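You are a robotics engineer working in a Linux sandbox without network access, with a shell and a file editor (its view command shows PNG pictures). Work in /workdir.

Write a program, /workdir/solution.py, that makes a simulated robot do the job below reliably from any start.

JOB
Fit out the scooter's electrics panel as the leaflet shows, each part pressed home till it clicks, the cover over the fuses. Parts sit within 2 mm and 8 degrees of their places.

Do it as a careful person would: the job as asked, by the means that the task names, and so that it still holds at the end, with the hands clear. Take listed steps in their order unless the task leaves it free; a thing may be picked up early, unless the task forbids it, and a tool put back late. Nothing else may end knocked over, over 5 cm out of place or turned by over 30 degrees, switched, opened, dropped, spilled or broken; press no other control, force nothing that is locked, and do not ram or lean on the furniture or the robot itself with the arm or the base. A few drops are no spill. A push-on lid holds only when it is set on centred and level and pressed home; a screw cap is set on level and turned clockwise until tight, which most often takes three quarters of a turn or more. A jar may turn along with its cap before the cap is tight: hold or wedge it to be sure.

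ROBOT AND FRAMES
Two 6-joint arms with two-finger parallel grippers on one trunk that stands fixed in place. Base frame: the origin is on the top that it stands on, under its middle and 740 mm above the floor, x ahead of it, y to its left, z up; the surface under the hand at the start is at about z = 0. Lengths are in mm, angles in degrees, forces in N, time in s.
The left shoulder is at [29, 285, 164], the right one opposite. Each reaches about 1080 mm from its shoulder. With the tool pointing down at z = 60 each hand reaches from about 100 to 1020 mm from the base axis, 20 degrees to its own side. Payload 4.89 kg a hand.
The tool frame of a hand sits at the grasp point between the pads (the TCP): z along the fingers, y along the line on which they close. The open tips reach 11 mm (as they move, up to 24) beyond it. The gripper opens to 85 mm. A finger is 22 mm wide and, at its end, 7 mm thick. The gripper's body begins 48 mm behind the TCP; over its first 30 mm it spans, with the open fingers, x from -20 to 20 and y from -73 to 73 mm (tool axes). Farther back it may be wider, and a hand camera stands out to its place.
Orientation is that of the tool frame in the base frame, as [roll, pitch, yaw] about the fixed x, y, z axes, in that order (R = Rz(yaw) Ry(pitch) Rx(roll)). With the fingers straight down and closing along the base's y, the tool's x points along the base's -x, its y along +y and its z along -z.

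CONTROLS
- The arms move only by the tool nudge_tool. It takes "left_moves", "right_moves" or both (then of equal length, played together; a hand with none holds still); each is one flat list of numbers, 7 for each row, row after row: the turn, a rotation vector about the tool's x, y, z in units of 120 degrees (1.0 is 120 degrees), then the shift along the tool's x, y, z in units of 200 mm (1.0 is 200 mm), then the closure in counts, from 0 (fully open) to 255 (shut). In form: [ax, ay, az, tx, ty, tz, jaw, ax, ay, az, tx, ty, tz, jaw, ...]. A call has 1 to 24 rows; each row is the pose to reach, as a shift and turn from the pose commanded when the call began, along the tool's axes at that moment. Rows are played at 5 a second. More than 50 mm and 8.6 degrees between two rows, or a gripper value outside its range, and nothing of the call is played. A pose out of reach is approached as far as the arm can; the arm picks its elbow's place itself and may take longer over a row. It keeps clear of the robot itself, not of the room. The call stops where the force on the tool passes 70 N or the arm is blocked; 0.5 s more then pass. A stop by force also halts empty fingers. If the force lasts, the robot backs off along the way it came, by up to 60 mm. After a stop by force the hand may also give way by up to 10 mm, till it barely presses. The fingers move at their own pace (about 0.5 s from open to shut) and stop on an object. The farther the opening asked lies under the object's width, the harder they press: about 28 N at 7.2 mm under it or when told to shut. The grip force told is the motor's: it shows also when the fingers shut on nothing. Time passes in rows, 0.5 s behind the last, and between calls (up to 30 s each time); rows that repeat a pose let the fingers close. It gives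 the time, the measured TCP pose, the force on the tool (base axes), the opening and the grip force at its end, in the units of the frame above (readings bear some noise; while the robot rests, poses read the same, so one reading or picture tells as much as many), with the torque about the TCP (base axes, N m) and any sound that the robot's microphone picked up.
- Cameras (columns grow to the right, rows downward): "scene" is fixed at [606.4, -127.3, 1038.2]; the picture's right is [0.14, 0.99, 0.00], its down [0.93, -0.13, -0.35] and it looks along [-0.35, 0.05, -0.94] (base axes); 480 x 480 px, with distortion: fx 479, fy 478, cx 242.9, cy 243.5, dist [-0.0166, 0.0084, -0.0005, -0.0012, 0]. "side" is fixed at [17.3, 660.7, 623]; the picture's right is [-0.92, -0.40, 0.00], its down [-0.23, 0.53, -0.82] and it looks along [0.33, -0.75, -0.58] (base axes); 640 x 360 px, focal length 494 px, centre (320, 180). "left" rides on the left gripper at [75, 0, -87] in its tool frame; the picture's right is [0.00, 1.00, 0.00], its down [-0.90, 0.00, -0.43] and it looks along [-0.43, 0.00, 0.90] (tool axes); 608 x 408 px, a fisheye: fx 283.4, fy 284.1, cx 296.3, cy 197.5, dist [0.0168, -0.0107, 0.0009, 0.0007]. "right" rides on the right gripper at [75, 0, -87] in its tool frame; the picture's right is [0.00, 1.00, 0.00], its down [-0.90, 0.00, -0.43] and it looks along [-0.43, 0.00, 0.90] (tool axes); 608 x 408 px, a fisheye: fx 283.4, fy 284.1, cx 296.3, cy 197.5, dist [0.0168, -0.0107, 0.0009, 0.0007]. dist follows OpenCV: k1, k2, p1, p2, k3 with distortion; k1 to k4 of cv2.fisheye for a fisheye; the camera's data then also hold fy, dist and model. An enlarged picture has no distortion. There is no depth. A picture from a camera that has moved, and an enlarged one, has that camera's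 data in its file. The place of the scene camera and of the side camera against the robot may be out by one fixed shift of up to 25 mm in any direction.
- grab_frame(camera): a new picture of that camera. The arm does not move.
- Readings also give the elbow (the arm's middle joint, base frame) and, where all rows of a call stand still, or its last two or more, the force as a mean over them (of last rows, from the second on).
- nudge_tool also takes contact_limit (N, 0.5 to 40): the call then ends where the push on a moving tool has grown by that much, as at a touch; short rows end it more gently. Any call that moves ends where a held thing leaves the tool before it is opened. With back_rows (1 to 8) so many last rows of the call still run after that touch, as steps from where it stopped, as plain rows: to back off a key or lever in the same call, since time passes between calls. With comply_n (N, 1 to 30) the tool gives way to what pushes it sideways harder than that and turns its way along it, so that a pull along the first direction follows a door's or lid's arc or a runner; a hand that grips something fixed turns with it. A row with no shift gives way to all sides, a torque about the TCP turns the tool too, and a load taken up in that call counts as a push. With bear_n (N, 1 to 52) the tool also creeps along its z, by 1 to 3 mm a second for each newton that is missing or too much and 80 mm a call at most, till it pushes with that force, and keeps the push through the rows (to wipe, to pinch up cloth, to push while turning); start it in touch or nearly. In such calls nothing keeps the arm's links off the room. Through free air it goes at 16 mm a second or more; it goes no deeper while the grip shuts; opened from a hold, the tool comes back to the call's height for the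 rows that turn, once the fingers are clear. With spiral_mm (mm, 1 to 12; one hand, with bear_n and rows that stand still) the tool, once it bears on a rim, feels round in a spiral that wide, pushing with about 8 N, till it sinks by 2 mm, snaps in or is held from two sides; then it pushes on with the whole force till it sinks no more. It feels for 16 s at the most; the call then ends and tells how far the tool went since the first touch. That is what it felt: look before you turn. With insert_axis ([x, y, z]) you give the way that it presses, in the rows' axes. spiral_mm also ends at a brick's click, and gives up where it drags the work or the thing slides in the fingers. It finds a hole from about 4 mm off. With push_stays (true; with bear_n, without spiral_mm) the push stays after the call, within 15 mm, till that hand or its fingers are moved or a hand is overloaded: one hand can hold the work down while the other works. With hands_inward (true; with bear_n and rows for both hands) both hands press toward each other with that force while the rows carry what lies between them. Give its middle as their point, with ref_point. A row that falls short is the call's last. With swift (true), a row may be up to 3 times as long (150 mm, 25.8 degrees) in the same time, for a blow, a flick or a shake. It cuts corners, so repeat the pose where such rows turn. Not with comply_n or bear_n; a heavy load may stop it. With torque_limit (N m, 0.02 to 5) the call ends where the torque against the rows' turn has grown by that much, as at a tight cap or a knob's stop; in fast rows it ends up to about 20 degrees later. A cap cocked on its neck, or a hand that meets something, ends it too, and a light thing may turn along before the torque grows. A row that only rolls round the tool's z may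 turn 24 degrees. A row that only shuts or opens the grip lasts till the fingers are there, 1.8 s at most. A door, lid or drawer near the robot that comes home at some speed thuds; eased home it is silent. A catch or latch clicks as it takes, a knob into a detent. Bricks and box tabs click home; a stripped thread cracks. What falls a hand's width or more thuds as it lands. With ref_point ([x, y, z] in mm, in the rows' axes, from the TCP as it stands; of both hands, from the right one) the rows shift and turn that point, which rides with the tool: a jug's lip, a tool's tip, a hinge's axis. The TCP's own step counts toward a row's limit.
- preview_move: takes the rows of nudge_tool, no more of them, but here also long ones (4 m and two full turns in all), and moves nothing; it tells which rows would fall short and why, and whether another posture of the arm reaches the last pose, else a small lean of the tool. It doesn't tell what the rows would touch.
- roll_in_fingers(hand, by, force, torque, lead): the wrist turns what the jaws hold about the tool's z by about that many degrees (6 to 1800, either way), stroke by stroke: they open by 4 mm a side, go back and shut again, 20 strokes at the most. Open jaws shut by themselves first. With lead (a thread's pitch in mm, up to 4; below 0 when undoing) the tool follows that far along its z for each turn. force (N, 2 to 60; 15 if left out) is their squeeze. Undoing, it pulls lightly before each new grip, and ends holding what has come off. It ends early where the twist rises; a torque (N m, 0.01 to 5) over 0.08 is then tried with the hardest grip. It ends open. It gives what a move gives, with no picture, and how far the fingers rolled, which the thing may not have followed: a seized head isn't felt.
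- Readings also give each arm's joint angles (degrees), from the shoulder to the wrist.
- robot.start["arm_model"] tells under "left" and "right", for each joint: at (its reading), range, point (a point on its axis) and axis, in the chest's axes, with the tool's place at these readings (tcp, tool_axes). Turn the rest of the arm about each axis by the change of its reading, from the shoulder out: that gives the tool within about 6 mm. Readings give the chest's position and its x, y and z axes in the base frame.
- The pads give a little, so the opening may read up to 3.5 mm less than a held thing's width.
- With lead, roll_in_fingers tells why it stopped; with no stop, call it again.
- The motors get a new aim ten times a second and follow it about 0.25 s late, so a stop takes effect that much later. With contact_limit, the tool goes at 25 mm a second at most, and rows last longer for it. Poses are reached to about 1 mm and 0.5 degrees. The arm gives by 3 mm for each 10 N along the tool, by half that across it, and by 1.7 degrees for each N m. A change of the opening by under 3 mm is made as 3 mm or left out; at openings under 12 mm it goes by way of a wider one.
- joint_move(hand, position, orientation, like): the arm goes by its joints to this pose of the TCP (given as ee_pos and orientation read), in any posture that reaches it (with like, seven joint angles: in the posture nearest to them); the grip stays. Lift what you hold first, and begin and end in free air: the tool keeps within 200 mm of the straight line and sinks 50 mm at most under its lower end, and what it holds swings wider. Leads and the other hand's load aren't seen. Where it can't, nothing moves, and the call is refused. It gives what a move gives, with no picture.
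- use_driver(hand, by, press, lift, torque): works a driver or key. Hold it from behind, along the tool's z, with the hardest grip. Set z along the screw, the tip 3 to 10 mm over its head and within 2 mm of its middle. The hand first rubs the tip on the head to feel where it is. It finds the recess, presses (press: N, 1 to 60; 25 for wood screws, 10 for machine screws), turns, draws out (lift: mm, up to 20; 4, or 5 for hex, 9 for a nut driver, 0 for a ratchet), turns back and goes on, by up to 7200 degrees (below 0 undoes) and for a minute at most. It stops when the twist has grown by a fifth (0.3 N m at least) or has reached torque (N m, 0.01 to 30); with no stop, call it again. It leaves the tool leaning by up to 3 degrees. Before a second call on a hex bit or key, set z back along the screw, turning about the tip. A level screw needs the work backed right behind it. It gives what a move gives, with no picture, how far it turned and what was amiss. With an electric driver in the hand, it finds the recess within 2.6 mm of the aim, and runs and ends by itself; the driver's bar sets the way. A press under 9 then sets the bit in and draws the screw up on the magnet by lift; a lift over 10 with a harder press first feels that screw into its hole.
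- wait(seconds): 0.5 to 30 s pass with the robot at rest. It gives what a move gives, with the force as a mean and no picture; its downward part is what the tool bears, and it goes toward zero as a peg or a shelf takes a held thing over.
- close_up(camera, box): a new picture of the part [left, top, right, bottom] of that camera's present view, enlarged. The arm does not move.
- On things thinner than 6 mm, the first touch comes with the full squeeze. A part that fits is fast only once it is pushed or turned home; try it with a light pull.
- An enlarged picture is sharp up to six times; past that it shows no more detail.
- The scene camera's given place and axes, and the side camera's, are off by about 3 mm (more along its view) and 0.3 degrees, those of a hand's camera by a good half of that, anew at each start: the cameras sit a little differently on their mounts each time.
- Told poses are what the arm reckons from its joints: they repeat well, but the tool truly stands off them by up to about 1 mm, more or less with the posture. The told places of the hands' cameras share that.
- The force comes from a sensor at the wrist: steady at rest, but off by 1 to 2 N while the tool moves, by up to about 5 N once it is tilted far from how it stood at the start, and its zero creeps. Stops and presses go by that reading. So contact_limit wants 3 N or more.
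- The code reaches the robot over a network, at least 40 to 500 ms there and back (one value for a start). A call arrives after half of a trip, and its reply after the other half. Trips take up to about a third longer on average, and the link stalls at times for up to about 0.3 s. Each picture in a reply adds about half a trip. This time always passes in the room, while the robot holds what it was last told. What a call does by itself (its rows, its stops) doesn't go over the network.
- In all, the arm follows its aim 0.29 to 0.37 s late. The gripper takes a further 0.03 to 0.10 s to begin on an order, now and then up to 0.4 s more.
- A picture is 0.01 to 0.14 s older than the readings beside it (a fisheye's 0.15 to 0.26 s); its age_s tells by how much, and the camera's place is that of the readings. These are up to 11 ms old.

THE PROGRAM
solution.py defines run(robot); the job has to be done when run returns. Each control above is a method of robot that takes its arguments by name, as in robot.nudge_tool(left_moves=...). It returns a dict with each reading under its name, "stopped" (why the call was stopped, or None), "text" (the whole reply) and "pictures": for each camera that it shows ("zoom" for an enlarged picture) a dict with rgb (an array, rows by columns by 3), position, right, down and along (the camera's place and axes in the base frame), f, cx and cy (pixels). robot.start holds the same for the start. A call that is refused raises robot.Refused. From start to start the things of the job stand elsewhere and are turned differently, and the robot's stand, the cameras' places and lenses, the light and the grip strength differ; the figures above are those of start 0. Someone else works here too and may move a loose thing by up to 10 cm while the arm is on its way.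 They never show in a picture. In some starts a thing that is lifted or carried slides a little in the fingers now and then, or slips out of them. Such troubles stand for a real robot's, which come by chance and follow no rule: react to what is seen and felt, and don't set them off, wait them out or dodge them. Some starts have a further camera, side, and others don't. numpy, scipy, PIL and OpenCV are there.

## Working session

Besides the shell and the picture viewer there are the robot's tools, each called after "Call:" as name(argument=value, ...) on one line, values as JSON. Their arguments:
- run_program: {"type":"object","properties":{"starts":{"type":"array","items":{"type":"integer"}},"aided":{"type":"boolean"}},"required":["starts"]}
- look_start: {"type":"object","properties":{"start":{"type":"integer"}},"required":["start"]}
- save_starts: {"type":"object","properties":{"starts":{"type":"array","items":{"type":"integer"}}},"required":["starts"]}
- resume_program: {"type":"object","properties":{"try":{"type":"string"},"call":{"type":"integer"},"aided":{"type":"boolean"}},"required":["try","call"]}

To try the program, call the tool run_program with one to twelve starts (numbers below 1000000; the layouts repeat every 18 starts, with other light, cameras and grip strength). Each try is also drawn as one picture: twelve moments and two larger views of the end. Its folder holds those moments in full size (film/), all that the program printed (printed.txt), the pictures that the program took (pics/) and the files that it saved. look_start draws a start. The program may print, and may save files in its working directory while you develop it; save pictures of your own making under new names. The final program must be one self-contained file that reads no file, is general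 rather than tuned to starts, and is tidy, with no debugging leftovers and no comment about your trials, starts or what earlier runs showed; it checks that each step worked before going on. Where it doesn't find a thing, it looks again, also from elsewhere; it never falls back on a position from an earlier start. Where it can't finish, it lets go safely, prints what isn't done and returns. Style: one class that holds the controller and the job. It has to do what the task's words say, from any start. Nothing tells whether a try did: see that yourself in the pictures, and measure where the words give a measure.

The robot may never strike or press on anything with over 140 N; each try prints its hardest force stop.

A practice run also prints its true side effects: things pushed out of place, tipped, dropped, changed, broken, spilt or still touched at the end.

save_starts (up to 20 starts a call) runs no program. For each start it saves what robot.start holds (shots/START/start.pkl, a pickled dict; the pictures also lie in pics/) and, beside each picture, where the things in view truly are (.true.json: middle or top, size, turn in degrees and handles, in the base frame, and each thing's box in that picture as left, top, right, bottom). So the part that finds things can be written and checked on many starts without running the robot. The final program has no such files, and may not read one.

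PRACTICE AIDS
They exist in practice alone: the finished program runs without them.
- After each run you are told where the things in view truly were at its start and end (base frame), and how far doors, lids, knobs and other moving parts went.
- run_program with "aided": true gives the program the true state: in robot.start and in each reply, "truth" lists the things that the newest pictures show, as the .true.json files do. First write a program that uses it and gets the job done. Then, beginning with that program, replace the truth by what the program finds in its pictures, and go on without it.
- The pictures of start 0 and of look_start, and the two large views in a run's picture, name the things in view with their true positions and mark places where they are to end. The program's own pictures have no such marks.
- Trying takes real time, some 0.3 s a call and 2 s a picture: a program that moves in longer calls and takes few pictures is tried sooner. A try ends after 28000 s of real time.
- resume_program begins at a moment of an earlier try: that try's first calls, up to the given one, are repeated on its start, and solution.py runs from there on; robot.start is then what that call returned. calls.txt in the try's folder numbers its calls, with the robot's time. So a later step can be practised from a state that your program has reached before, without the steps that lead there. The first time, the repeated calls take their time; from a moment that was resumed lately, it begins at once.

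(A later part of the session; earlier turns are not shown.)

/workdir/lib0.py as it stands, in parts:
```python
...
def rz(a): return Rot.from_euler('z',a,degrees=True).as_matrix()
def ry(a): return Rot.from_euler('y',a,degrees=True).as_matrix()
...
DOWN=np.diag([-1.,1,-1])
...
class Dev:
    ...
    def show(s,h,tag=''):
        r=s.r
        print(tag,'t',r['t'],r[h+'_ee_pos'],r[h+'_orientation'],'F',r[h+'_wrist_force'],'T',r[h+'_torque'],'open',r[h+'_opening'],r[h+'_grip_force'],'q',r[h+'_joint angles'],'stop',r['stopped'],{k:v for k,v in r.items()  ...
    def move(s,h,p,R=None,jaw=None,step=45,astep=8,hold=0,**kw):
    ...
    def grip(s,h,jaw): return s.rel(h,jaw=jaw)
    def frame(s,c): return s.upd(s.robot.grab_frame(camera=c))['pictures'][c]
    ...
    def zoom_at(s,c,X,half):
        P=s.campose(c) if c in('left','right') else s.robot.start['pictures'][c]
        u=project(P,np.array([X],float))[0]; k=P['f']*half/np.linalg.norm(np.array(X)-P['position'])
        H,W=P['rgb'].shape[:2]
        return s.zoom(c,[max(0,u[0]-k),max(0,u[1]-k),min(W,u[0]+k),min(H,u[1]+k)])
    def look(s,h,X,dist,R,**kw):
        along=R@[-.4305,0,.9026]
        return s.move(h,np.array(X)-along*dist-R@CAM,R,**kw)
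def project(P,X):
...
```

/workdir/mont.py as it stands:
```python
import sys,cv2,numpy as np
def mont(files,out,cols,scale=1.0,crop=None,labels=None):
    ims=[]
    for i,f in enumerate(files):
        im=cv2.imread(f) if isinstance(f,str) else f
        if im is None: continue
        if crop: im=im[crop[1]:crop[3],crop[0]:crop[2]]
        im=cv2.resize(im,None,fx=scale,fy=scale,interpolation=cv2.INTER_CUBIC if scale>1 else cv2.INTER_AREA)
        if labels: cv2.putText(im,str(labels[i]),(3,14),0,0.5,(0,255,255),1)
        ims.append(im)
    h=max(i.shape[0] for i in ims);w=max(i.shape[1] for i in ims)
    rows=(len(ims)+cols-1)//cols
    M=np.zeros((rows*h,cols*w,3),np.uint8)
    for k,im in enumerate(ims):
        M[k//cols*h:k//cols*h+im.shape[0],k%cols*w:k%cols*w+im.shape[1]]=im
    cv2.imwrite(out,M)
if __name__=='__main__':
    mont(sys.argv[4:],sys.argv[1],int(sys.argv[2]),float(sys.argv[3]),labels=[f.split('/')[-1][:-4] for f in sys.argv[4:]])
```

View /workdir/v/b.png

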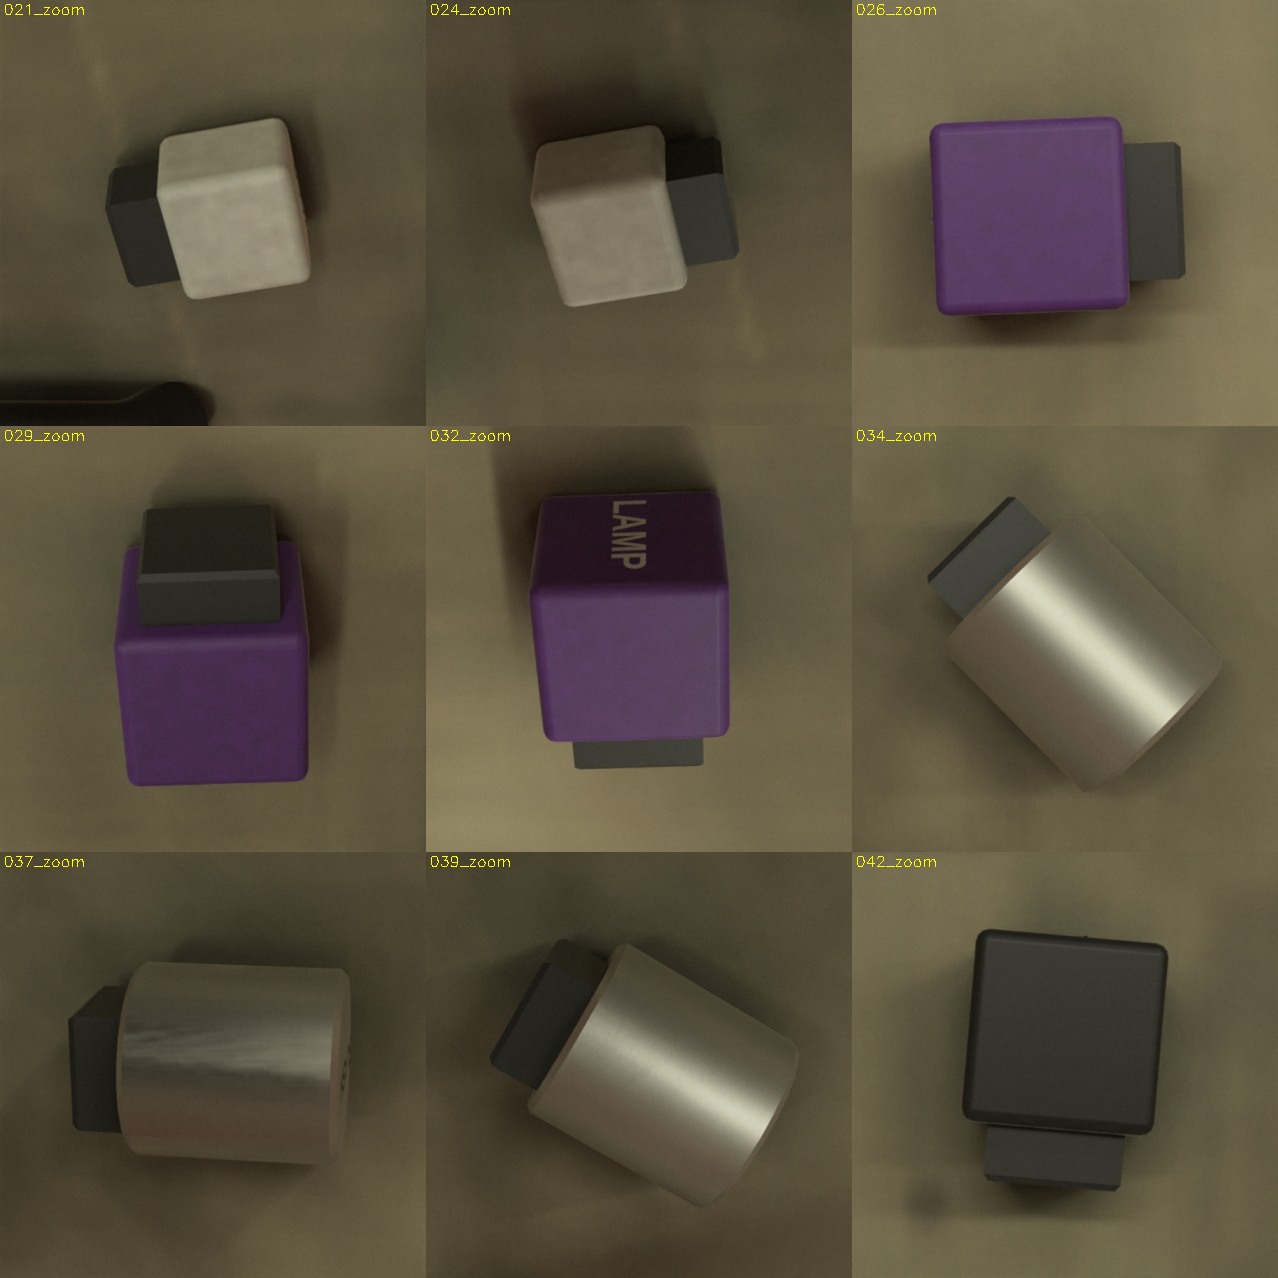

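```bash
cd /workdir; cat > e2.py <<'E'
def run(robot):
    d=Dev(robot); t0=time.time()
    h='right'
    d.move('left',[450,450,260],DOWN)
    d.move(h,[400,-189,286],DOWN)
    C=np.array([345,130,25.])
    for yaw,pitch in ((90,25.5),(0,0),(60,-15)):
        R=rz(yaw)@ry(pitch)@DOWN
        for dy in(-60,60):
            d.look(h,C+[8,dy,0],200,R); d.show(h,'look')
            d.zoom_at(h,C+[-35,dy,0],55); d.zoom_at(h,C+[30,dy,0],55)
    d.move(h,[350,-100,200],DOWN)
    for n,sz in(('voltage regulator',42),('red fuse',20),('fuse block',45)):
        X=d.truth[n]['centre']
        for R in (ry(25.5)@DOWN, ry(-20)@DOWN,rz(70)@ry(-20)@DOWN):
            d.look(h,X,200,R); d.show(h,n)
            d.zoom_at(h,X,sz)
    X=d.truth['ignition unit']['centre']
    for R in (ry(20)@DOWN,rz(70)@ry(-20)@DOWN):
        d.look(h,X,210,R); d.show(h,n); d.zoom_at(h,X,45)
    # the hands look at each other
    d.move(h,[350,-200,250],DOWN)
    Rr=rz(90)@ry(-50)@DOWN
    d.move('left',[350,200,120],DOWN)
    X=np.array([330,200,200.])
    d.look(h,X,380,Rr); d.show(h,'mutual'); d.frame(h); d.zoom_at(h,X,130)
    d.grip('left',255); d.show('left','shut'); d.zoom_at(h,[350,200,130],60); d.frame('left')
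    d.move('left',[350,200,120],rz(90)@DOWN); d.zoom_at(h,X,130)
    for j in (255,200,150,100,50,0):
        d.grip('left',j); d.show('left',str(j)); d.zoom_at(h,[350,200,150],80)
    print(time.time()-t0)
    r=robot.preview_move(left_moves=[0,0,0,0.5,0,0,0, 0,0,0,1.2,1,0,0, 0,0,1.4,1.2,1,0,0]); print(r)
E
cat lib0.py e2.py > solution.py
```

```text
(no output)
```

Call:
run_program(starts=[2], aided=true)

```text
start 2: the program ran to its end; ended at 80 s after 66 calls; force stops 0; side effects: none; picture: runs/005_start2/film.png
truly, at the start (base frame, mm): starter relay middle [504.0, 233.0, 14.0], turned -5.0 degrees; lamp relay middle [438.0, 449.0, 14.0], turned 92.0 degrees; flasher relay middle [222.0, 332.0, 15.0], turned -135.0 degrees; ignition unit middle [500.0, 79.0, 15.0], turned 159.0 degrees; voltage regulator middle [416.0, -105.0, 16.0], turned -87.0 degrees; diode pack middle [443.0, 345.0, 8.0], turned 102.0 degrees; orange fuse middle [474.0, -230.0, 3.0], turned -42.0 degrees; red fuse middle [418.0, -215.0, 3.0], turned 92.0 degrees; blue fuse middle [134.0, -99.0, 3.0], turned 116.0 degrees; yellow fuse middle [204.0, -13.0, 3.0], turned -4.0 degrees; green fuse middle [518.0, 14.0, 3.0], turned -112.0 degrees; fuse cover middle [543.0, 377.0, 12.0], turned 178.0 degrees; leaflet middle [663.0, 110.0, 133.0], turned -94.0 degrees; fuse block middle [290.0, -140.0, 6.0], turned -90.0 degrees
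truly, at the end (base frame, mm): starter relay middle [504.0, 233.0, 14.0], turned -5.0 degrees; lamp relay middle [438.0, 449.0, 14.0], turned 92.0 degrees; flasher relay middle [222.0, 332.0, 15.0], turned -135.0 degrees; ignition unit middle [500.0, 79.0, 15.0], turned 159.0 degrees; voltage regulator middle [416.0, -105.0, 16.0], turned -87.0 degrees; diode pack middle [443.0, 345.0, 8.0], turned 102.0 degrees; orange fuse middle [474.0, -230.0, 3.0], turned -42.0 degrees; red fuse middle [418.0, -215.0, 3.0], turned 92.0 degrees; blue fuse middle [134.0, -99.0, 3.0], turned 116.0 degrees; yellow fuse middle [204.0, -13.0, 3.0], turned -4.0 degrees; green fuse middle [518.0, 14.0, 3.0], turned -112.0 degrees; fuse cover middle [543.0, 377.0, 12.0], turned 178.0 degrees; fuse block middle [290.0, -140.0, 6.0], turned -90.0 degrees; leaflet middle [663.0, 110.0, 133.0], turned -94.0 degrees
, -90.1] F [0.8, -0.3, -0.3] T [0.04, 0.13, 0.02] open 51.8 0.0 q [15.6, -11.8, 0.0, 135.5, 123.6, 90.0, 105.4] stop None {}
50 t 78.1 [350.2, 199.9, 120.3] [179.9, 0.0, -90.1] F [0.8, -0.2, -0.4] T [0.02, 0.12, 0.01] open 68.8 0.0 q [15.6, -11.8, 0.0, 135.5, 123.6, 90.0, 105.4] stop None {}
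0 t 79.7 [350.2, 200.0, 120.3] [179.9, 0.0, -90.1] F [1.0, -0.2, -0.4] T [0.01, 0.15, 0.01] open 85.0 0.1 q [15.6, -11.8, 0.0, 135.5, 123.6, 90.0, 105.4] stop None {}
93.02524280548096
{'stopped': None, 'text': 'every row is in reach', 'every row is in reach': '', 'truth': [{'name': 'starter relay', 'centre': [504.0, 233.0, 14.0], 'size': [28.0, 28.0, 36.0], 'yaw': -5.0, 'tilt': 90, 'foot_top_z': [0.0, 28.0]}, {'name': 'lamp relay', 'centre': [438.0, 449.0, 14.0], 'size': [28.0, 28.0, 36.0], 'yaw': 92.0, 'tilt': 90, 'foot_top_z': [0.0, 28.0]}, {'name': 'flasher relay', 'centre': [222.0, 332.0, 15.0], 'size': [30.0, 30.0, 40.0], 'yaw': -135.0, 'tilt': 90, 'foot_top_z': [0.0, 30.0]}, {'name': 'ignition unit', 'centre': [500.0, 79.0, 15.0], 'size': [56.0, 40.0, 30.0], 'yaw': 159.0, 'tilt': 0, 'foot_top_z': [0.0, 31.0]}, {'name': 'voltage regulator', 'centre': [416.0, -105.0, 16.0], 'size': [44.0, 46.0, 31.0], 'yaw': -87.0, 'tilt': 0, 'foot_top_z': [0.0, 31.0]}, {'name': 'diode pack', 'centre': [443.0, 345.0, 8.0], 'size': [22.0, 16.0, 29.0], 'yaw': 102.0, 'tilt': 90, 'foot_top_z': [0.0, 16.0]}, {'name': 'orange fuse', 'centre': [474.0, -230.0, 3.0], 'size': [5.0, 19.0, 20.0], 'yaw': -42.0, 'tilt': 90, 'foot_top_z': [0.0, 5.0]}, {'name': 'red fuse', 'centre': [418.0, -215.0, 3.0], 'size': [5.0, 19.0, 20.0], 'yaw': 92.0, 'tilt': 90, 'foot_top_z': [0.0, 5.0]}, {'name': 'blue fuse', 'centre': [134.0, -99.0, 3.0], 'size': [5.0, 19.0, 20.0], 'yaw': 116.0, 'tilt': 90, 'foot_top_z': [0.0, 5.0]}, {'name': 'yellow fuse', 'centre': [204.0, -13.0, 3.0], 'size': [5.0, 19.0, 20.0], 'yaw': -4.0, 'tilt': 90, 'foot_top_z': [0.0, 5.0]}, {'name': 'green fuse', 'centre': [518.0, 14.0, 3.0], 'size': [5.0, 19.0, 20.0], 'yaw': -112.0, 'tilt': 90, 'foot_top_z': [0.0, 5.0]}, {'name': 'fuse cover',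 'centre': [543.0, 377.0, 12.0], 'size': [115.0, 33.0, 24.0], 'yaw': 178.0, 'tilt': 0, 'foot_top_z': [0.0, 24.0]}, {'name': 'fuse block', 'centre': [290.0, -140.0, 6.0], 'size': [160.0, 44.0, 11.0], 'yaw': -90.0, 'tilt': 0, 'foot_top_z': [0.0, 11.0]}, {'name': 'leaflet', 'centre': [663.0, 110.0, 133.0], 'size': [420.0, 193.0, 265.0], 'yaw': -94.0, 'tilt': 0, 'foot_top_z': [0.0, 265.0]}], 'pictures': {}}
```

```bash
cd /workdir; cut -c1-220 runs/005_start2/printed.txt;P=runs/005_start2/pics; ls $P | grep png | tr '\n' ' '; python3 mont.py v/a.png 4 0.6 $(ls $P/*.png | sed -n 5,16p); python3 mont.py v/b.png 4 0.6 $(ls $P/*.png | sed -n 17,27p); python3 mont.py v/c.png 4 0.6 $(ls $P/*.png | sed -n 28,40p)
```

```text
look t 6.4 [352.6, 100.5, 114.6] [179.9, -25.5, -90.1] F [1.4, -1.0, 1.4] T [0.18, 0.18, -0.08] open 85.3 0.1 q [53.6, 31.8, 0.0, 81.7, 92.4, 104.6, -33.5] stop None {}
look t 8.6 [353.0, 219.7, 114.8] [179.9, -25.6, -90.1] F [0.8, -0.1, 0.7] T [0.05, 0.08, -0.1] open 85.3 0.0 q [58.8, 47.4, 0.0, 54.4, 79.4, 102.8, -28.5] stop None {}
look t 12.5 [343.2, 70.0, 117.7] [179.7, -0.1, -179.8] F [-0.3, 0.1, 0.7] T [-0.02, -0.04, 0.0] open 85.3 0.2 q [46.2, 16.4, 0.0, 106.4, 122.9, 89.7, 46.0] stop None {}
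look t 14.7 [341.0, 190.5, 118.2] [-179.8, -0.1, -179.8] F [-0.2, 0.2, 0.7] T [-0.02, -0.06, -0.01] open 85.3 0.0 q [53.8, 29.3, 0.0, 87.0, 116.0, 90.1, 53.6] stop None {}
look t 17.8 [335.2, 39.7, 111.9] [-179.8, 15.2, -120.0] F [-1.0, 0.3, -0.5] T [-0.02, -0.16, -0.04] open 85.3 0.0 q [42.6, 8.9, 0.0, 123.3, 146.9, 85.7, -16.9] stop None {}
look t 19.9 [335.8, 159.1, 112.5] [-179.9, 14.9, -120.1] F [-0.9, 0.0, 0.4] T [0.0, -0.16, -0.03] open 85.3 0.0 q [51.7, 21.5, 0.0, 105.9, 142.3, 88.0, -7.9] stop None {}
voltage regulator t 24.9 [446.9, -105.3, 104.2] [-179.9, -25.7, 179.9] F [0.1, 0.6, -0.6] T [-0.05, 0.03, 0.06] open 85.3 0.1 q [19.4, 19.4, 0.0, 101.5, 96.5, 81.8, 17.7] stop None {}
voltage regulator t 27.3 [373.8, -105.0, 100.3] [179.8, 20.1, 179.9] F [-0.3, -0.2, 0.7] T [-0.01, 0.01, 0.0] open 85.3 0.1 q [33.6, 1.0, 0.0, 136.8, 154.9, 100.8, 32.0] stop None {}
voltage regulator t 30.4 [401.4, -144.8, 100.5] [-179.9, 20.1, -110.0] F [-1.1, -0.3, 0.0] T [0.03, -0.17, -0.05] open 85.3 0.1 q [11.0, -4.0, 0.0, 139.3, 146.1, 72.9, -57.4] stop None {}
red fuse t 33.8 [448.1, -215.2, 92.4] [-179.6, -25.4, 179.8] F [0.0, 1.3, 0.2] T [-0.14, -0.04, 0.08] open 85.3 0.1 q [8.2, 14.1, 0.0, 110.6, 99.4, 86.8, 7.7] stop None {}
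red fuse t 36.2 [375.9, -215.0, 87.0] [179.7, 20.0, 180.0] F [-0.2, -0.5, 0.8] T [0.03, -0.01, 0.0] open 85.3 0.2 q [15.5, -8.7, 0.0, 149.3, 160.0, 94.9, 14.6] stop None {}
red fuse t 39.2 [403.1, -254.4, 87.1] [179.9, 19.9, -110.1] F [-0.9, 0.8, 0.0] T [-0.11, -0.14, -0.06] open 85.3 0.0 q [-8.5, -11.1, 0.0, 145.3, 138.2, 70.5, -77.8] stop None {}
fuse block t 42.6 [319.9, -140.5, 94.9] [-179.8, -25.6, 179.9] F [0.3, 0.3, 0.1] T [0.03, 0.02, 0.03] open 85.3 0.0 q [20.6, 4.6, 0.0, 122.0, 102.3, 81.4, 18.8] stop None {}
fuse block t 45.1 [247.8, -140.1, 90.8] [179.9, 20.2, 180.0] F [0.1, -0.3, 0.5] T [0.01, 0.03, -0.04] open 85.3 0.0 q [42.8, -13.4, 0.0, 150.1, 151.9, 103.5, 41.1] stop None {}
fuse block t 48.1 [275.3, -179.1, 89.4] [179.9, 20.0, -110.1] F [-1.1, 0.0, -0.6] T [0.05, -0.16, -0.07] open 85.3 0.0 q [8.4, -28.1, 0.0, 155.7, 137.3, 72.5, -60.1] stop None {}
fuse block t 51.6 [520.1, 78.4, 115.9] [179.9, -20.0, -179.8] F [-0.6, 0.3, 0.4] T [0.0, -0.13, 0.02] open 85.3 0.0 q [32.1, 37.5, 0.0, 71.7, 92.0, 79.5, 30.3] stop None {}
fuse block t 54.8 [483.1, 33.5, 106.7] [-179.8, 20.0, -110.0] F [-1.0, 0.8, -0.3] T [-0.08, -0.16, -0.06] open 85.3 0.0 q [29.4, 18.9, 0.0, 112.4, 146.9, 77.3, -38.8] stop None {}
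mutual t 63.9 [331.2, -53.4, 297.0] [179.7, 49.8, -90.4] F [-1.8, -0.2, -2.2] T [0.37, -0.24, -0.19] open 85.3 0.1 q [9.6, -24.2, 0.0, 131.7, 118.8, 41.2, -74.9] stop None {}
shut t 66.2 [349.3, 200.5, 120.4] [-180.0, 0.0, 180.0] F [-0.1, -1.3, -0.4] T [0.18, 0.0, 0.01] open 0.0 22.4 q [15.5, -12.1, 0.0, 135.7, 123.6, 90.0, 15.5] stop None {}
255 t 71.6 [350.2, 200.0, 120.3] [179.9, 0.0, -90.1] F [1.0, -0.4, -0.5] T [0.04, 0.14, 0.02] open 0.0 22.4 q [15.6, -11.8, 0.0, 135.5, 123.6, 90.0, 105.4] stop None {}
200 t 73.2 [350.2, 199.9, 120.3] [179.9, 0.0, -90.1] F [0.9, -0.1, -0.2] T [0.01, 0.15, 0.01] open 18.0 0.1 q [15.6, -11.8, 0.0, 135.5, 123.6, 90.0, 105.4] stop None {}
150 t 74.8 [350.2, 200.0, 120.3] [179.9, 0.0, -90.1] F [1.0, -0.3, -0.2] T [0.04, 0.15, 0.02] open 34.9 0.1 q [15.6, -11.8, 0.0, 135.5, 123.6, 90.0, 105.4] stop None {}
100 t 76.5 [350.2, 200.0, 120.3] [179.9, 0.0, -90.1] F [0.8, -0.3, -0.3] T [0.04, 0.13, 0.02] open 51.8 0.0 q [15.6, -11.8, 0.0, 135.5, 123.6, 90.0, 105.4] stop None {}
50 t 78.1 [350.2, 199.9, 120.3] [179.9, 0.0, -90.1] F [0.8, -0.2, -0.4] T [0.02, 0.12, 0.01] open 68.8 0.0 q [15.6, -11.8, 0.0, 135.5, 123.6, 90.0, 105.4] stop None {}
0 t 79.7 [350.2, 200.0, 120.3] [179.9, 0.0, -90.1] F [1.0, -0.2, -0.4] T [0.01, 0.15, 0.01] open 85.0 0.1 q [15.6, -11.8, 0.0, 135.5, 123.6, 90.0, 105.4] stop None {}
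93.02524280548096
{'stopped': None, 'text': 'every row is in reach', 'every row is in reach': '', 'truth': [{'name': 'starter relay', 'centre': [504.0, 233.0, 14.0], 'size': [28.0, 28.0, 36.0], 'yaw': -5.0, 'tilt': 90, 'foot_top_z': [0.0,
000_left.png 000_right.png 000_scene.png 000_side.png 005_zoom.png 006_zoom.png 008_zoom.png 009_zoom.png 012_zoom.png 013_zoom.png 015_zoom.png 016_zoom.png 019_zoom.png 020_zoom.png 022_zoom.png 023_zoom.png 027_zoom.png 029_zoom.png 032_zoom.png 034_zoom.png 037_zoom.png 039_zoom.png 042_zoom.png 044_zoom.png 047_zoom.png 049_zoom.png 052_zoom.png 057_right.png 058_zoom.png 061_zoom.png 062_left.png 064_zoom.png 067_zoom.png 069_zoom.png 071_zoom.png 073_zoom.png 076_zoom.png 078_zoom.png 
```

View /workdir/v/a.png

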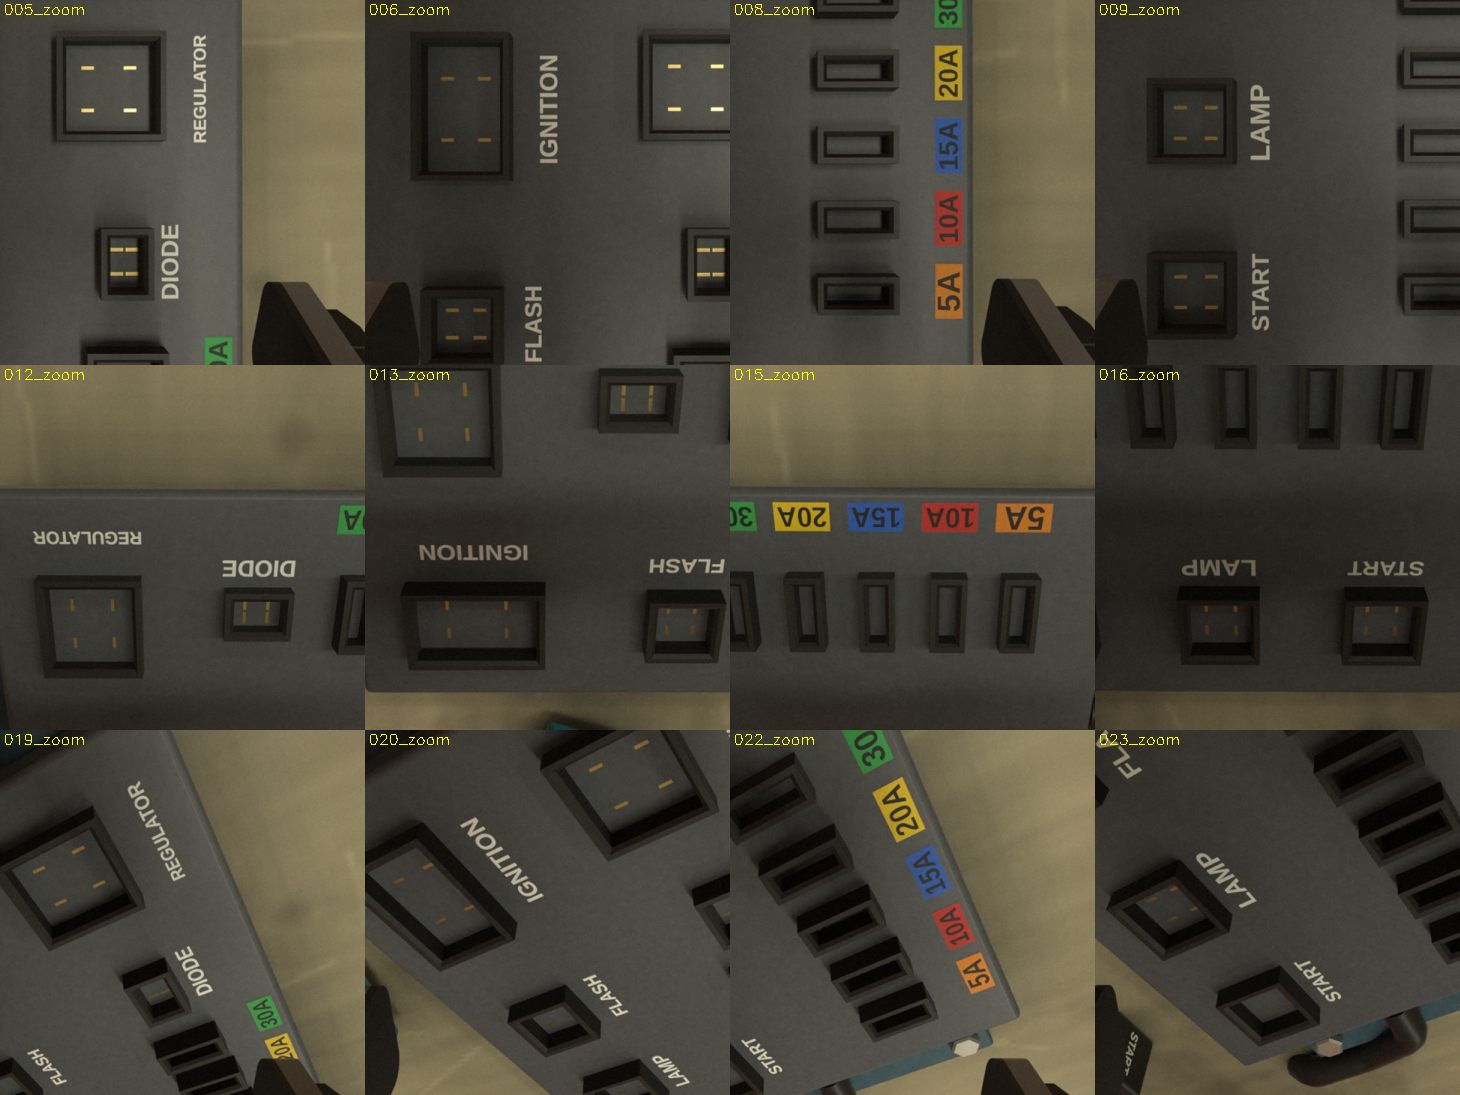

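View /workdir/v/b.png

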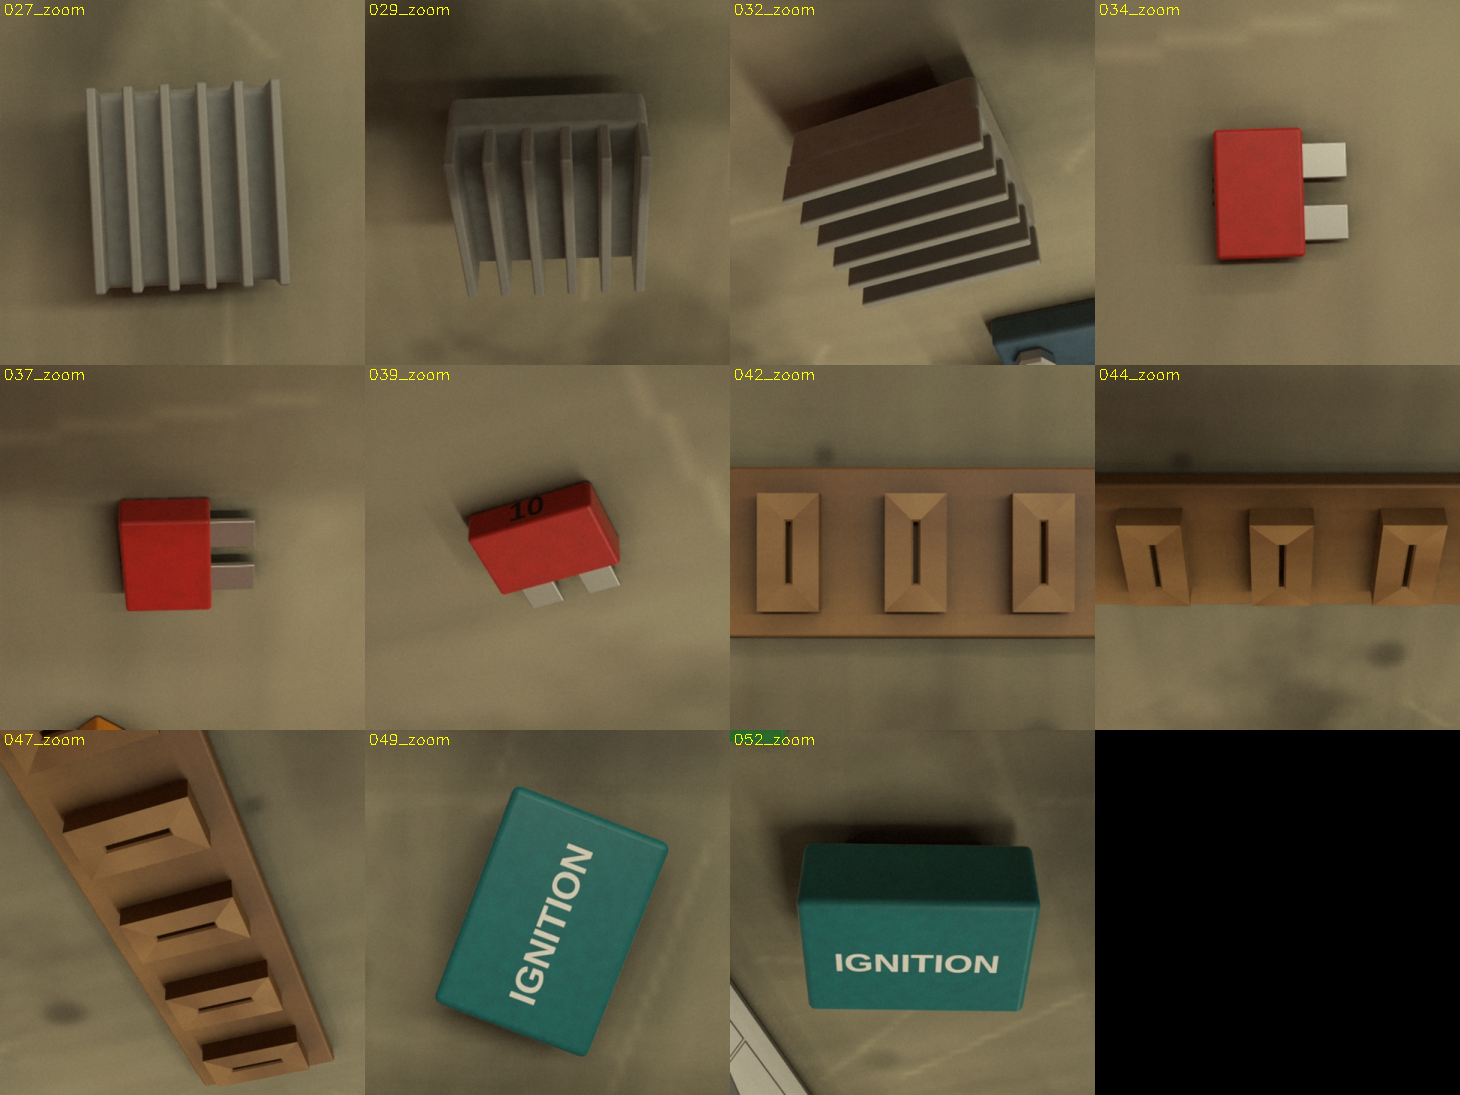

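View /workdir/v/c.png

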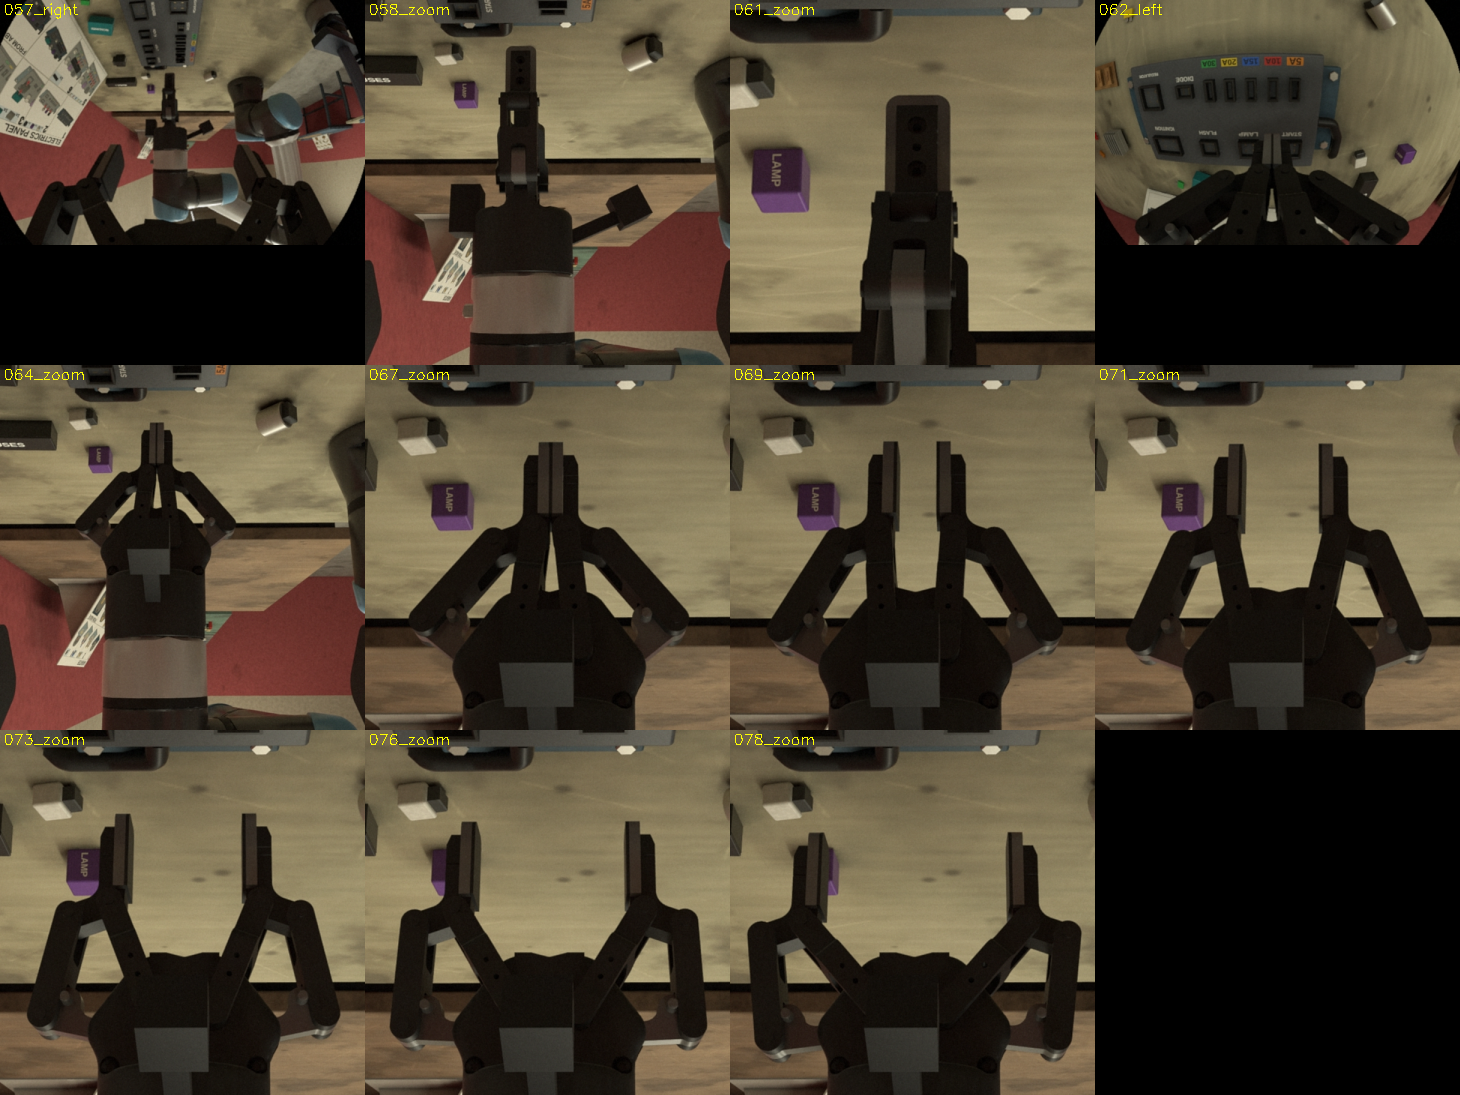

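```bash
cd /workdir; cat > pg.py <<'E'
import json,cv2,numpy as np
from lib0 import *
def load(path):
    P=json.load(open(path+'.json')); P['rgb']=cv2.imread(path+'.png')[...,::-1].copy()
    for k in('position','right','down','along'): P[k]=np.array(P[k],float)
    return P
def ortho(P,c,z,w,h,s,yaw=0):
    # picture right = -y, up = +x (as seen by the robot)
    u,v=np.meshgrid((np.arange(int(w*s))+.5)/s-w/2,(np.arange(int(h*s))+.5)/s-h/2)
    X=np.stack([-v,-u,0*u],-1).reshape(-1,3)@rz(yaw).T+[c[0],c[1],z]
    q=project(P,X).reshape(u.shape+(2,)).astype(np.float32)-.5
    return cv2.remap(P['rgb'],q[...,0],q[...,1],cv2.INTER_CUBIC)
def ray(P,u):
    x=(np.array(u,float)-[P['cx'],P['cy']])/[P['f'],P.get('fy',P['f'])]
    d=P['right']*x[0]+P['down']*x[1]+P['along']; return d/np.linalg.norm(d)
def tri(obs):
    A=np.zeros((3,3));b=np.zeros(3)
    for P,u in obs:
        d=ray(P,u);M=np.eye(3)-np.outer(d,d);A+=M;b+=M@P['position']
    return np.linalg.solve(A,b)
E
python3 -c "
from pg import *
R='runs/005_start2/pics/%03d_zoom'
def shift(a,b):
    f=lambda im:(lambda g:cv2.GaussianBlur(g,(0,0),1)-cv2.GaussianBlur(g,(0,0),6))(im.astype(np.float32).max(2))
    a,b=f(a),f(b); m=20
    r=cv2.matchTemplate(a,b[m:-m,m:-m],cv2.TM_CCOEFF_NORMED); _,v,_,l=cv2.minMaxLoc(r); return round(v,2),(l[0]-m)/8,(l[1]-m)/8
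for z in (18,20,22,24,26,28):
    print(z,[shift(ortho(load(R%a),(287,190),z,60,16,8),ortho(load(R%b),(287,190),z,60,16,8)) for a,b in((8,15),(8,22),(15,22))], shift(ortho(load(R%8),(287,190),z,60,16,8),ortho(load('runs/004_start2/pics/005_zoom'),(287,190),z,60,16,8)))
ims=[ortho(load('runs/004_start2/pics/%03d_zoom'%i),(345,130),24,320,150,5) for i in (9,10)]
im=np.where(ims[0]>0,ims[0],ims[1]); cv2.imwrite('v/a.png',im[...,::-1])
"
```

```text
18 [(0.2, -0.375, 2.25), (0.13, -2.5, 0.25), (0.44, 2.5, -1.75)] (0.96, -0.125, 1.875)
20 [(0.19, -0.25, 1.375), (0.39, 2.0, 2.375), (0.48, 2.375, -1.5)] (0.96, -0.625, 1.625)
22 [(0.29, -0.25, 2.5), (0.61, 2.5, 1.75), (0.5, 2.5, -1.25)] (0.95, -1.125, 1.5)
24 [(0.69, -0.25, 2.125), (0.85, 1.625, 1.125), (0.92, 1.875, -1.0)] (0.94, -1.5, 1.25)
26 [(0.74, -0.25, 1.25), (0.85, 0.125, 0.375), (0.92, 0.375, -0.75)] (0.93, -1.875, 1.0)
28 [(0.79, -0.25, 0.375), (0.86, -1.375, -0.25), (0.92, -1.0, -0.5)] (0.9, -2.25, 0.75)
```

View /workdir/v/a.png

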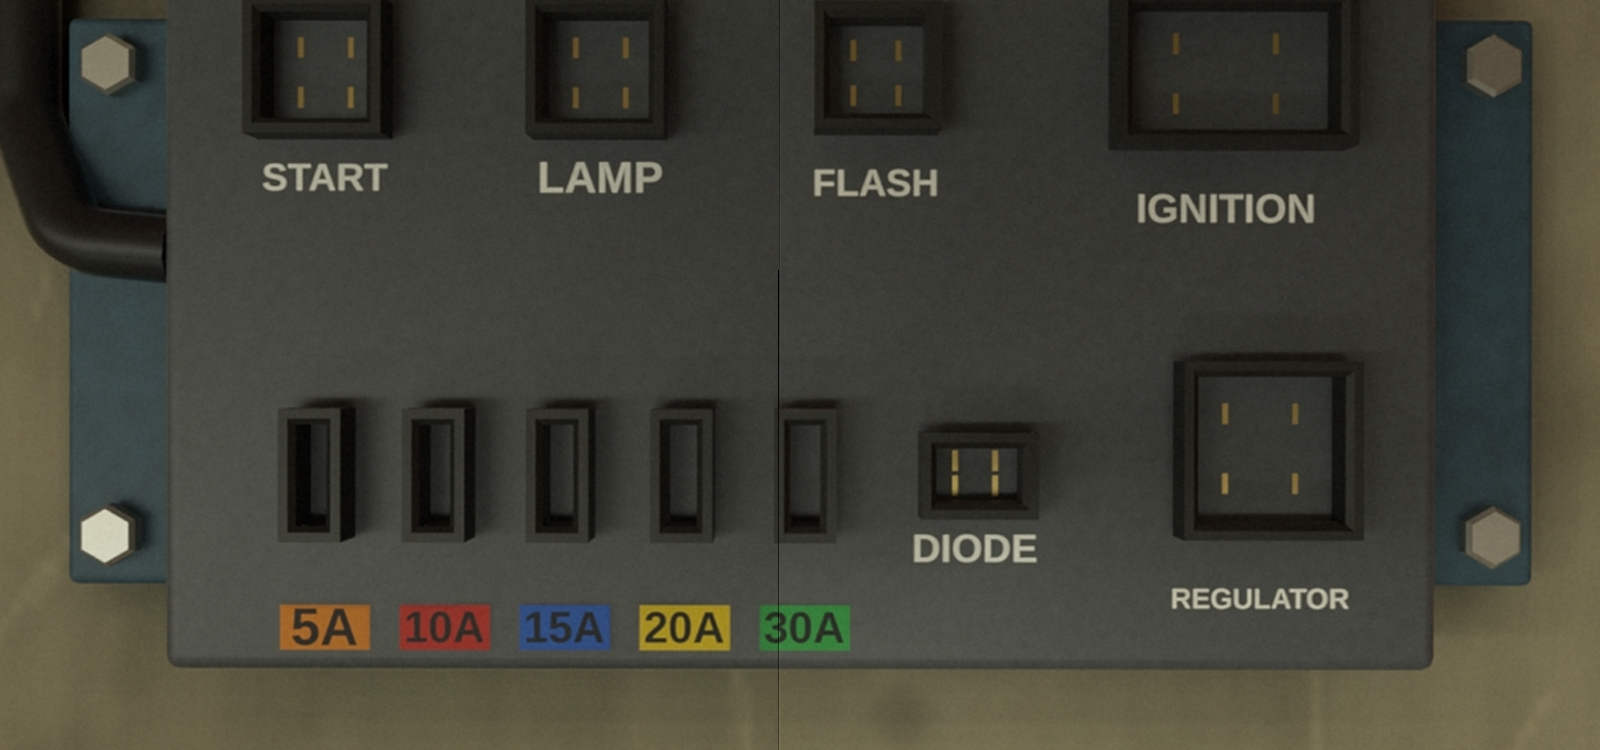

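```bash
cd /workdir; cat > ba.py <<'E'
from pg import *
from scipy.optimize import least_squares
import glob
views=[('runs/005_start2/pics/%03d_zoom'%i,0) for i in (5,6,8,9,12,13,15,16,19,20,22,23)]+[('runs/004_start2/pics/%03d_zoom'%i,1) for i in (4,5,9,10,14,15)]+[('runs/002_start2/pics/%03d_zoom'%i,2) for i in (7,8)]
feats=[];obs=[]
S=8
for vi,(f,c) in enumerate(views):
    P=load(f); z=26.5
    im=ortho(P,(355,130),z,260,150,S); a=im.astype(np.float32)
    valid=cv2.erode((im.max(2)>0).astype(np.uint8),np.ones((31,31)))
    ch=(a.max(2)-a.min(2))/(a.max(2)+10)
    m=((ch>0.42)&(a.max(2)>45)).astype(np.uint8); m[:30]=0;m[-70:]=0;m[:,:60]=0;m[:,-60:]=0
    n,L,st,ce=cv2.connectedComponentsWithStats(m)
    for k in range(1,n):
        x,y,w,h,A=st[k]
        if not valid[y:y+h,x:x+w].all(): continue
        if 16.5*S<w<19.5*S and 8*S<h<10.5*S: kind='lab'
        elif .7*S<w<2*S and 3.4*S<h<5*S: kind='pin'
        else: continue
        sub=(L==k).astype(np.uint8); cs,_=cv2.findContours(sub,cv2.RETR_EXTERNAL,cv2.CHAIN_APPROX_NONE); M=cv2.moments(cv2.convexHull(cs[0]))
        u,v=M['m10']/M['m00']+.5,M['m01']/M['m00']+.5
        X=np.array([355-(v/S-75),130-(u/S-130),z])
        if c==2: X0=X+[0,0,0]
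        j=[i for i,F in enumerate(feats) if abs(F[1][0]-X[0])<2.4 and abs(F[1][1]-X[1])<3.5 and F[0]==kind]
        if c==2: continue
        if not j: feats.append((kind,X,w/S,h/S)); j=[len(feats)-1]
        obs.append((vi,j[0],project(P,X[None])[0]))
Ps=[load(f) for f,c in views]
def cam(vi,x):
    P=dict(Ps[vi]); c=views[vi][1]; B=np.array([P['right'],P['down'],P['along']]).T
    P['position']=P['position']+B@x[c*6:c*6+3]+x[13+2*len(feats)+3*vi:][:3]; B=B@Rot.from_rotvec(x[c*6+3:c*6+6],degrees=True).as_matrix()
    P['right'],P['down'],P['along']=B.T; return P
def res(x):
    C={vi:cam(vi,x) for vi in set(o[0] for o in obs)}
    r=[(project(C[vi],np.array([[*x[13+2*j:15+2*j],x[12]]]))[0]-u)/.5 for vi,j,u in obs]
    return np.concatenate(r+[x[:12]/np.tile([2,2,2,.2,.2,.2],2),x[13+2*len(feats):]/.3])
x0=np.concatenate([np.zeros(12),[26.5],np.concatenate([F[1][:2] for F in feats]),np.zeros(3*len(views))])
s=least_squares(res,x0,loss='soft_l1'); x=s.x
np.set_printoptions(precision=2,suppress=True,linewidth=150)
print(x[:13],np.sqrt(np.mean(s.fun**2)))
for j,F in sorted(enumerate(feats),key=lambda t:(t[1][0],-round(t[1][1][1]/5),t[1][1][0])): print(F[0],x[13+2*j:15+2*j],F[2:],sum(o[1]==j for o in obs))
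print(x[13+2*len(feats):].reshape(-1,3).T)
pickle.dump({views[vi][0]:{k:v for k,v in cam(vi,x).items() if k!='rgb'} for vi in range(18)},open('cams2.pkl','wb'))
E
python3 ba.py
```

```text
[-1.18 -1.09 -2.2  -0.01  0.05 -0.03  0.35  0.08 -1.42  0.04 -0.05 -0.08 24.49] 0.37580541295074743
lab [294.12 225.36] (np.float64(17.875), np.float64(9.125)) 6
lab [294.11 201.3 ] (np.float64(17.875), np.float64(8.875)) 6
lab [294.13 177.24] (np.float64(17.625), np.float64(8.625)) 6
lab [294.12 153.17] (np.float64(18.125), np.float64(9.25)) 6
lab [293.9  152.19] (np.float64(19.0), np.float64(9.375)) 1
lab [294.12 129.05] (np.float64(17.25), np.float64(8.5)) 2
pin [400.45 230.4 ] (np.float64(1.375), np.float64(4.375)) 2
pin [410.49 230.38] (np.float64(1.375), np.float64(4.25)) 4
pin [400.48 220.34] (np.float64(1.375), np.float64(4.125)) 3
pin [410.5  220.34] (np.float64(1.375), np.float64(4.125)) 3
pin [400.48 175.2 ] (np.float64(1.375), np.float64(4.25)) 3
pin [410.51 175.22] (np.float64(1.25), np.float64(4.0)) 5
pin [400.5  165.16] (np.float64(1.25), np.float64(4.125)) 2
pin [410.47 165.15] (np.float64(1.25), np.float64(4.125)) 5
pin [294.19 129.95] (np.float64(1.5), np.float64(3.625)) 5
pin [400.9  119.52] (np.float64(1.5), np.float64(4.5)) 3
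pin [409.95 119.52] (np.float64(1.5), np.float64(4.25)) 4
pin [400.94 110.48] (np.float64(1.5), np.float64(4.25)) 4
pin [409.96 110.49] (np.float64(1.375), np.float64(4.25)) 5
pin [322.44  99.01] (np.float64(1.625), np.float64(4.125)) 2
pin [327.7   98.96] (np.float64(1.5), np.float64(4.125)) 5
pin [322.34  90.99] (np.float64(1.25), np.float64(3.875)) 2
pin [327.78  90.96] (np.float64(1.375), np.float64(4.125)) 5
pin [399.49  54.81] (np.float64(1.5), np.float64(4.25)) 6
pin [411.45  54.8 ] (np.float64(1.5), np.float64(4.25)) 6
pin [323.17  44.77] (np.float64(1.0), np.float64(4.0)) 5
pin [337.25  44.78] (np.float64(1.0), np.float64(3.875)) 5
pin [337.25  30.72] (np.float64(1.125), np.float64(3.75)) 6
pin [399.49  34.73] (np.float64(1.25), np.float64(4.0)) 5
pin [411.44  34.73] (np.float64(1.25), np.float64(4.25)) 5
pin [323.19  30.74] (np.float64(1.0), np.float64(3.875)) 5
[[ 0.11  0.04  0.31  0.11 -0.09  0.02  0.34  0.08  0.06  0.21 -0.12  0.05 -0.08 -0.13 -0.23 -0.21 -0.18 -0.2   0.    0.  ]
 [-0.01 -0.02 -0.14  0.16  0.4   0.23  0.12  0.37  0.01 -0.09 -0.41 -0.02 -0.11  0.04 -0.   -0.02 -0.18 -0.22  0.    0.  ]
 [-0.05  0.19 -0.01 -0.05 -0.01  0.    0.1   0.02  0.    0.01 -0.44  0.06  0.05 -0.03 -0.01  0.01 -0.02  0.03  0.    0.  ]]
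```

```bash
cd /workdir; cat >> pg.py <<'E'
def loadc(path):
    P=load(path); C=pickle.load(open('cams2.pkl','rb'))
    if path in C: P.update(C[path]); return P
    x=np.array([-1.18,-1.09,-2.2,-0.01,0.05,-0.03]) if '005_' in path.split('/')[1] else np.array([0.35,0.08,-1.42,0.04,-0.05,-0.08])
    B=np.array([P['right'],P['down'],P['along']]).T
    P['position']=P['position']+B@x[:3]; B=B@Rot.from_rotvec(x[3:],degrees=True).as_matrix(); P['right'],P['down'],P['along']=B.T
    return P
def grid(im,s,step=5,gain=1):
    im=np.clip(im.astype(float)*gain,0,255).astype(np.uint8)[...,::-1].copy(); h,w=im.shape[:2]
    for k in range(-60,61):
        L=14 if k%step==0 else 6
        x=int(round(w/2+k*s-.5)); y=int(round(h/2+k*s-.5))
        for yy in (0,h//2,h-1): cv2.line(im,(x,yy-L//2),(x,yy+L//2),(0,255,0),1)
        for xx in (0,w//2,w-1): cv2.line(im,(xx-L//2,y),(xx+L//2,y),(0,255,0),1)
    return im
E
python3 -c "
from pg import *; from mont import mont
R='runs/005_start2/pics/%03d_zoom'
ims=[]
for c,vs,z in (((405.5,170.2),(9,16,23),32.5),((325.05,177.24),(8,15,22),34.5),((325.05,95),(5,12,19),32.5)):
    for v in vs: ims.append(grid(ortho(loadc(R%v),c,z,40,40,12),12,gain=2.5))
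mont(ims,'v/a.png',3)
"
```

```text
(no output)
```

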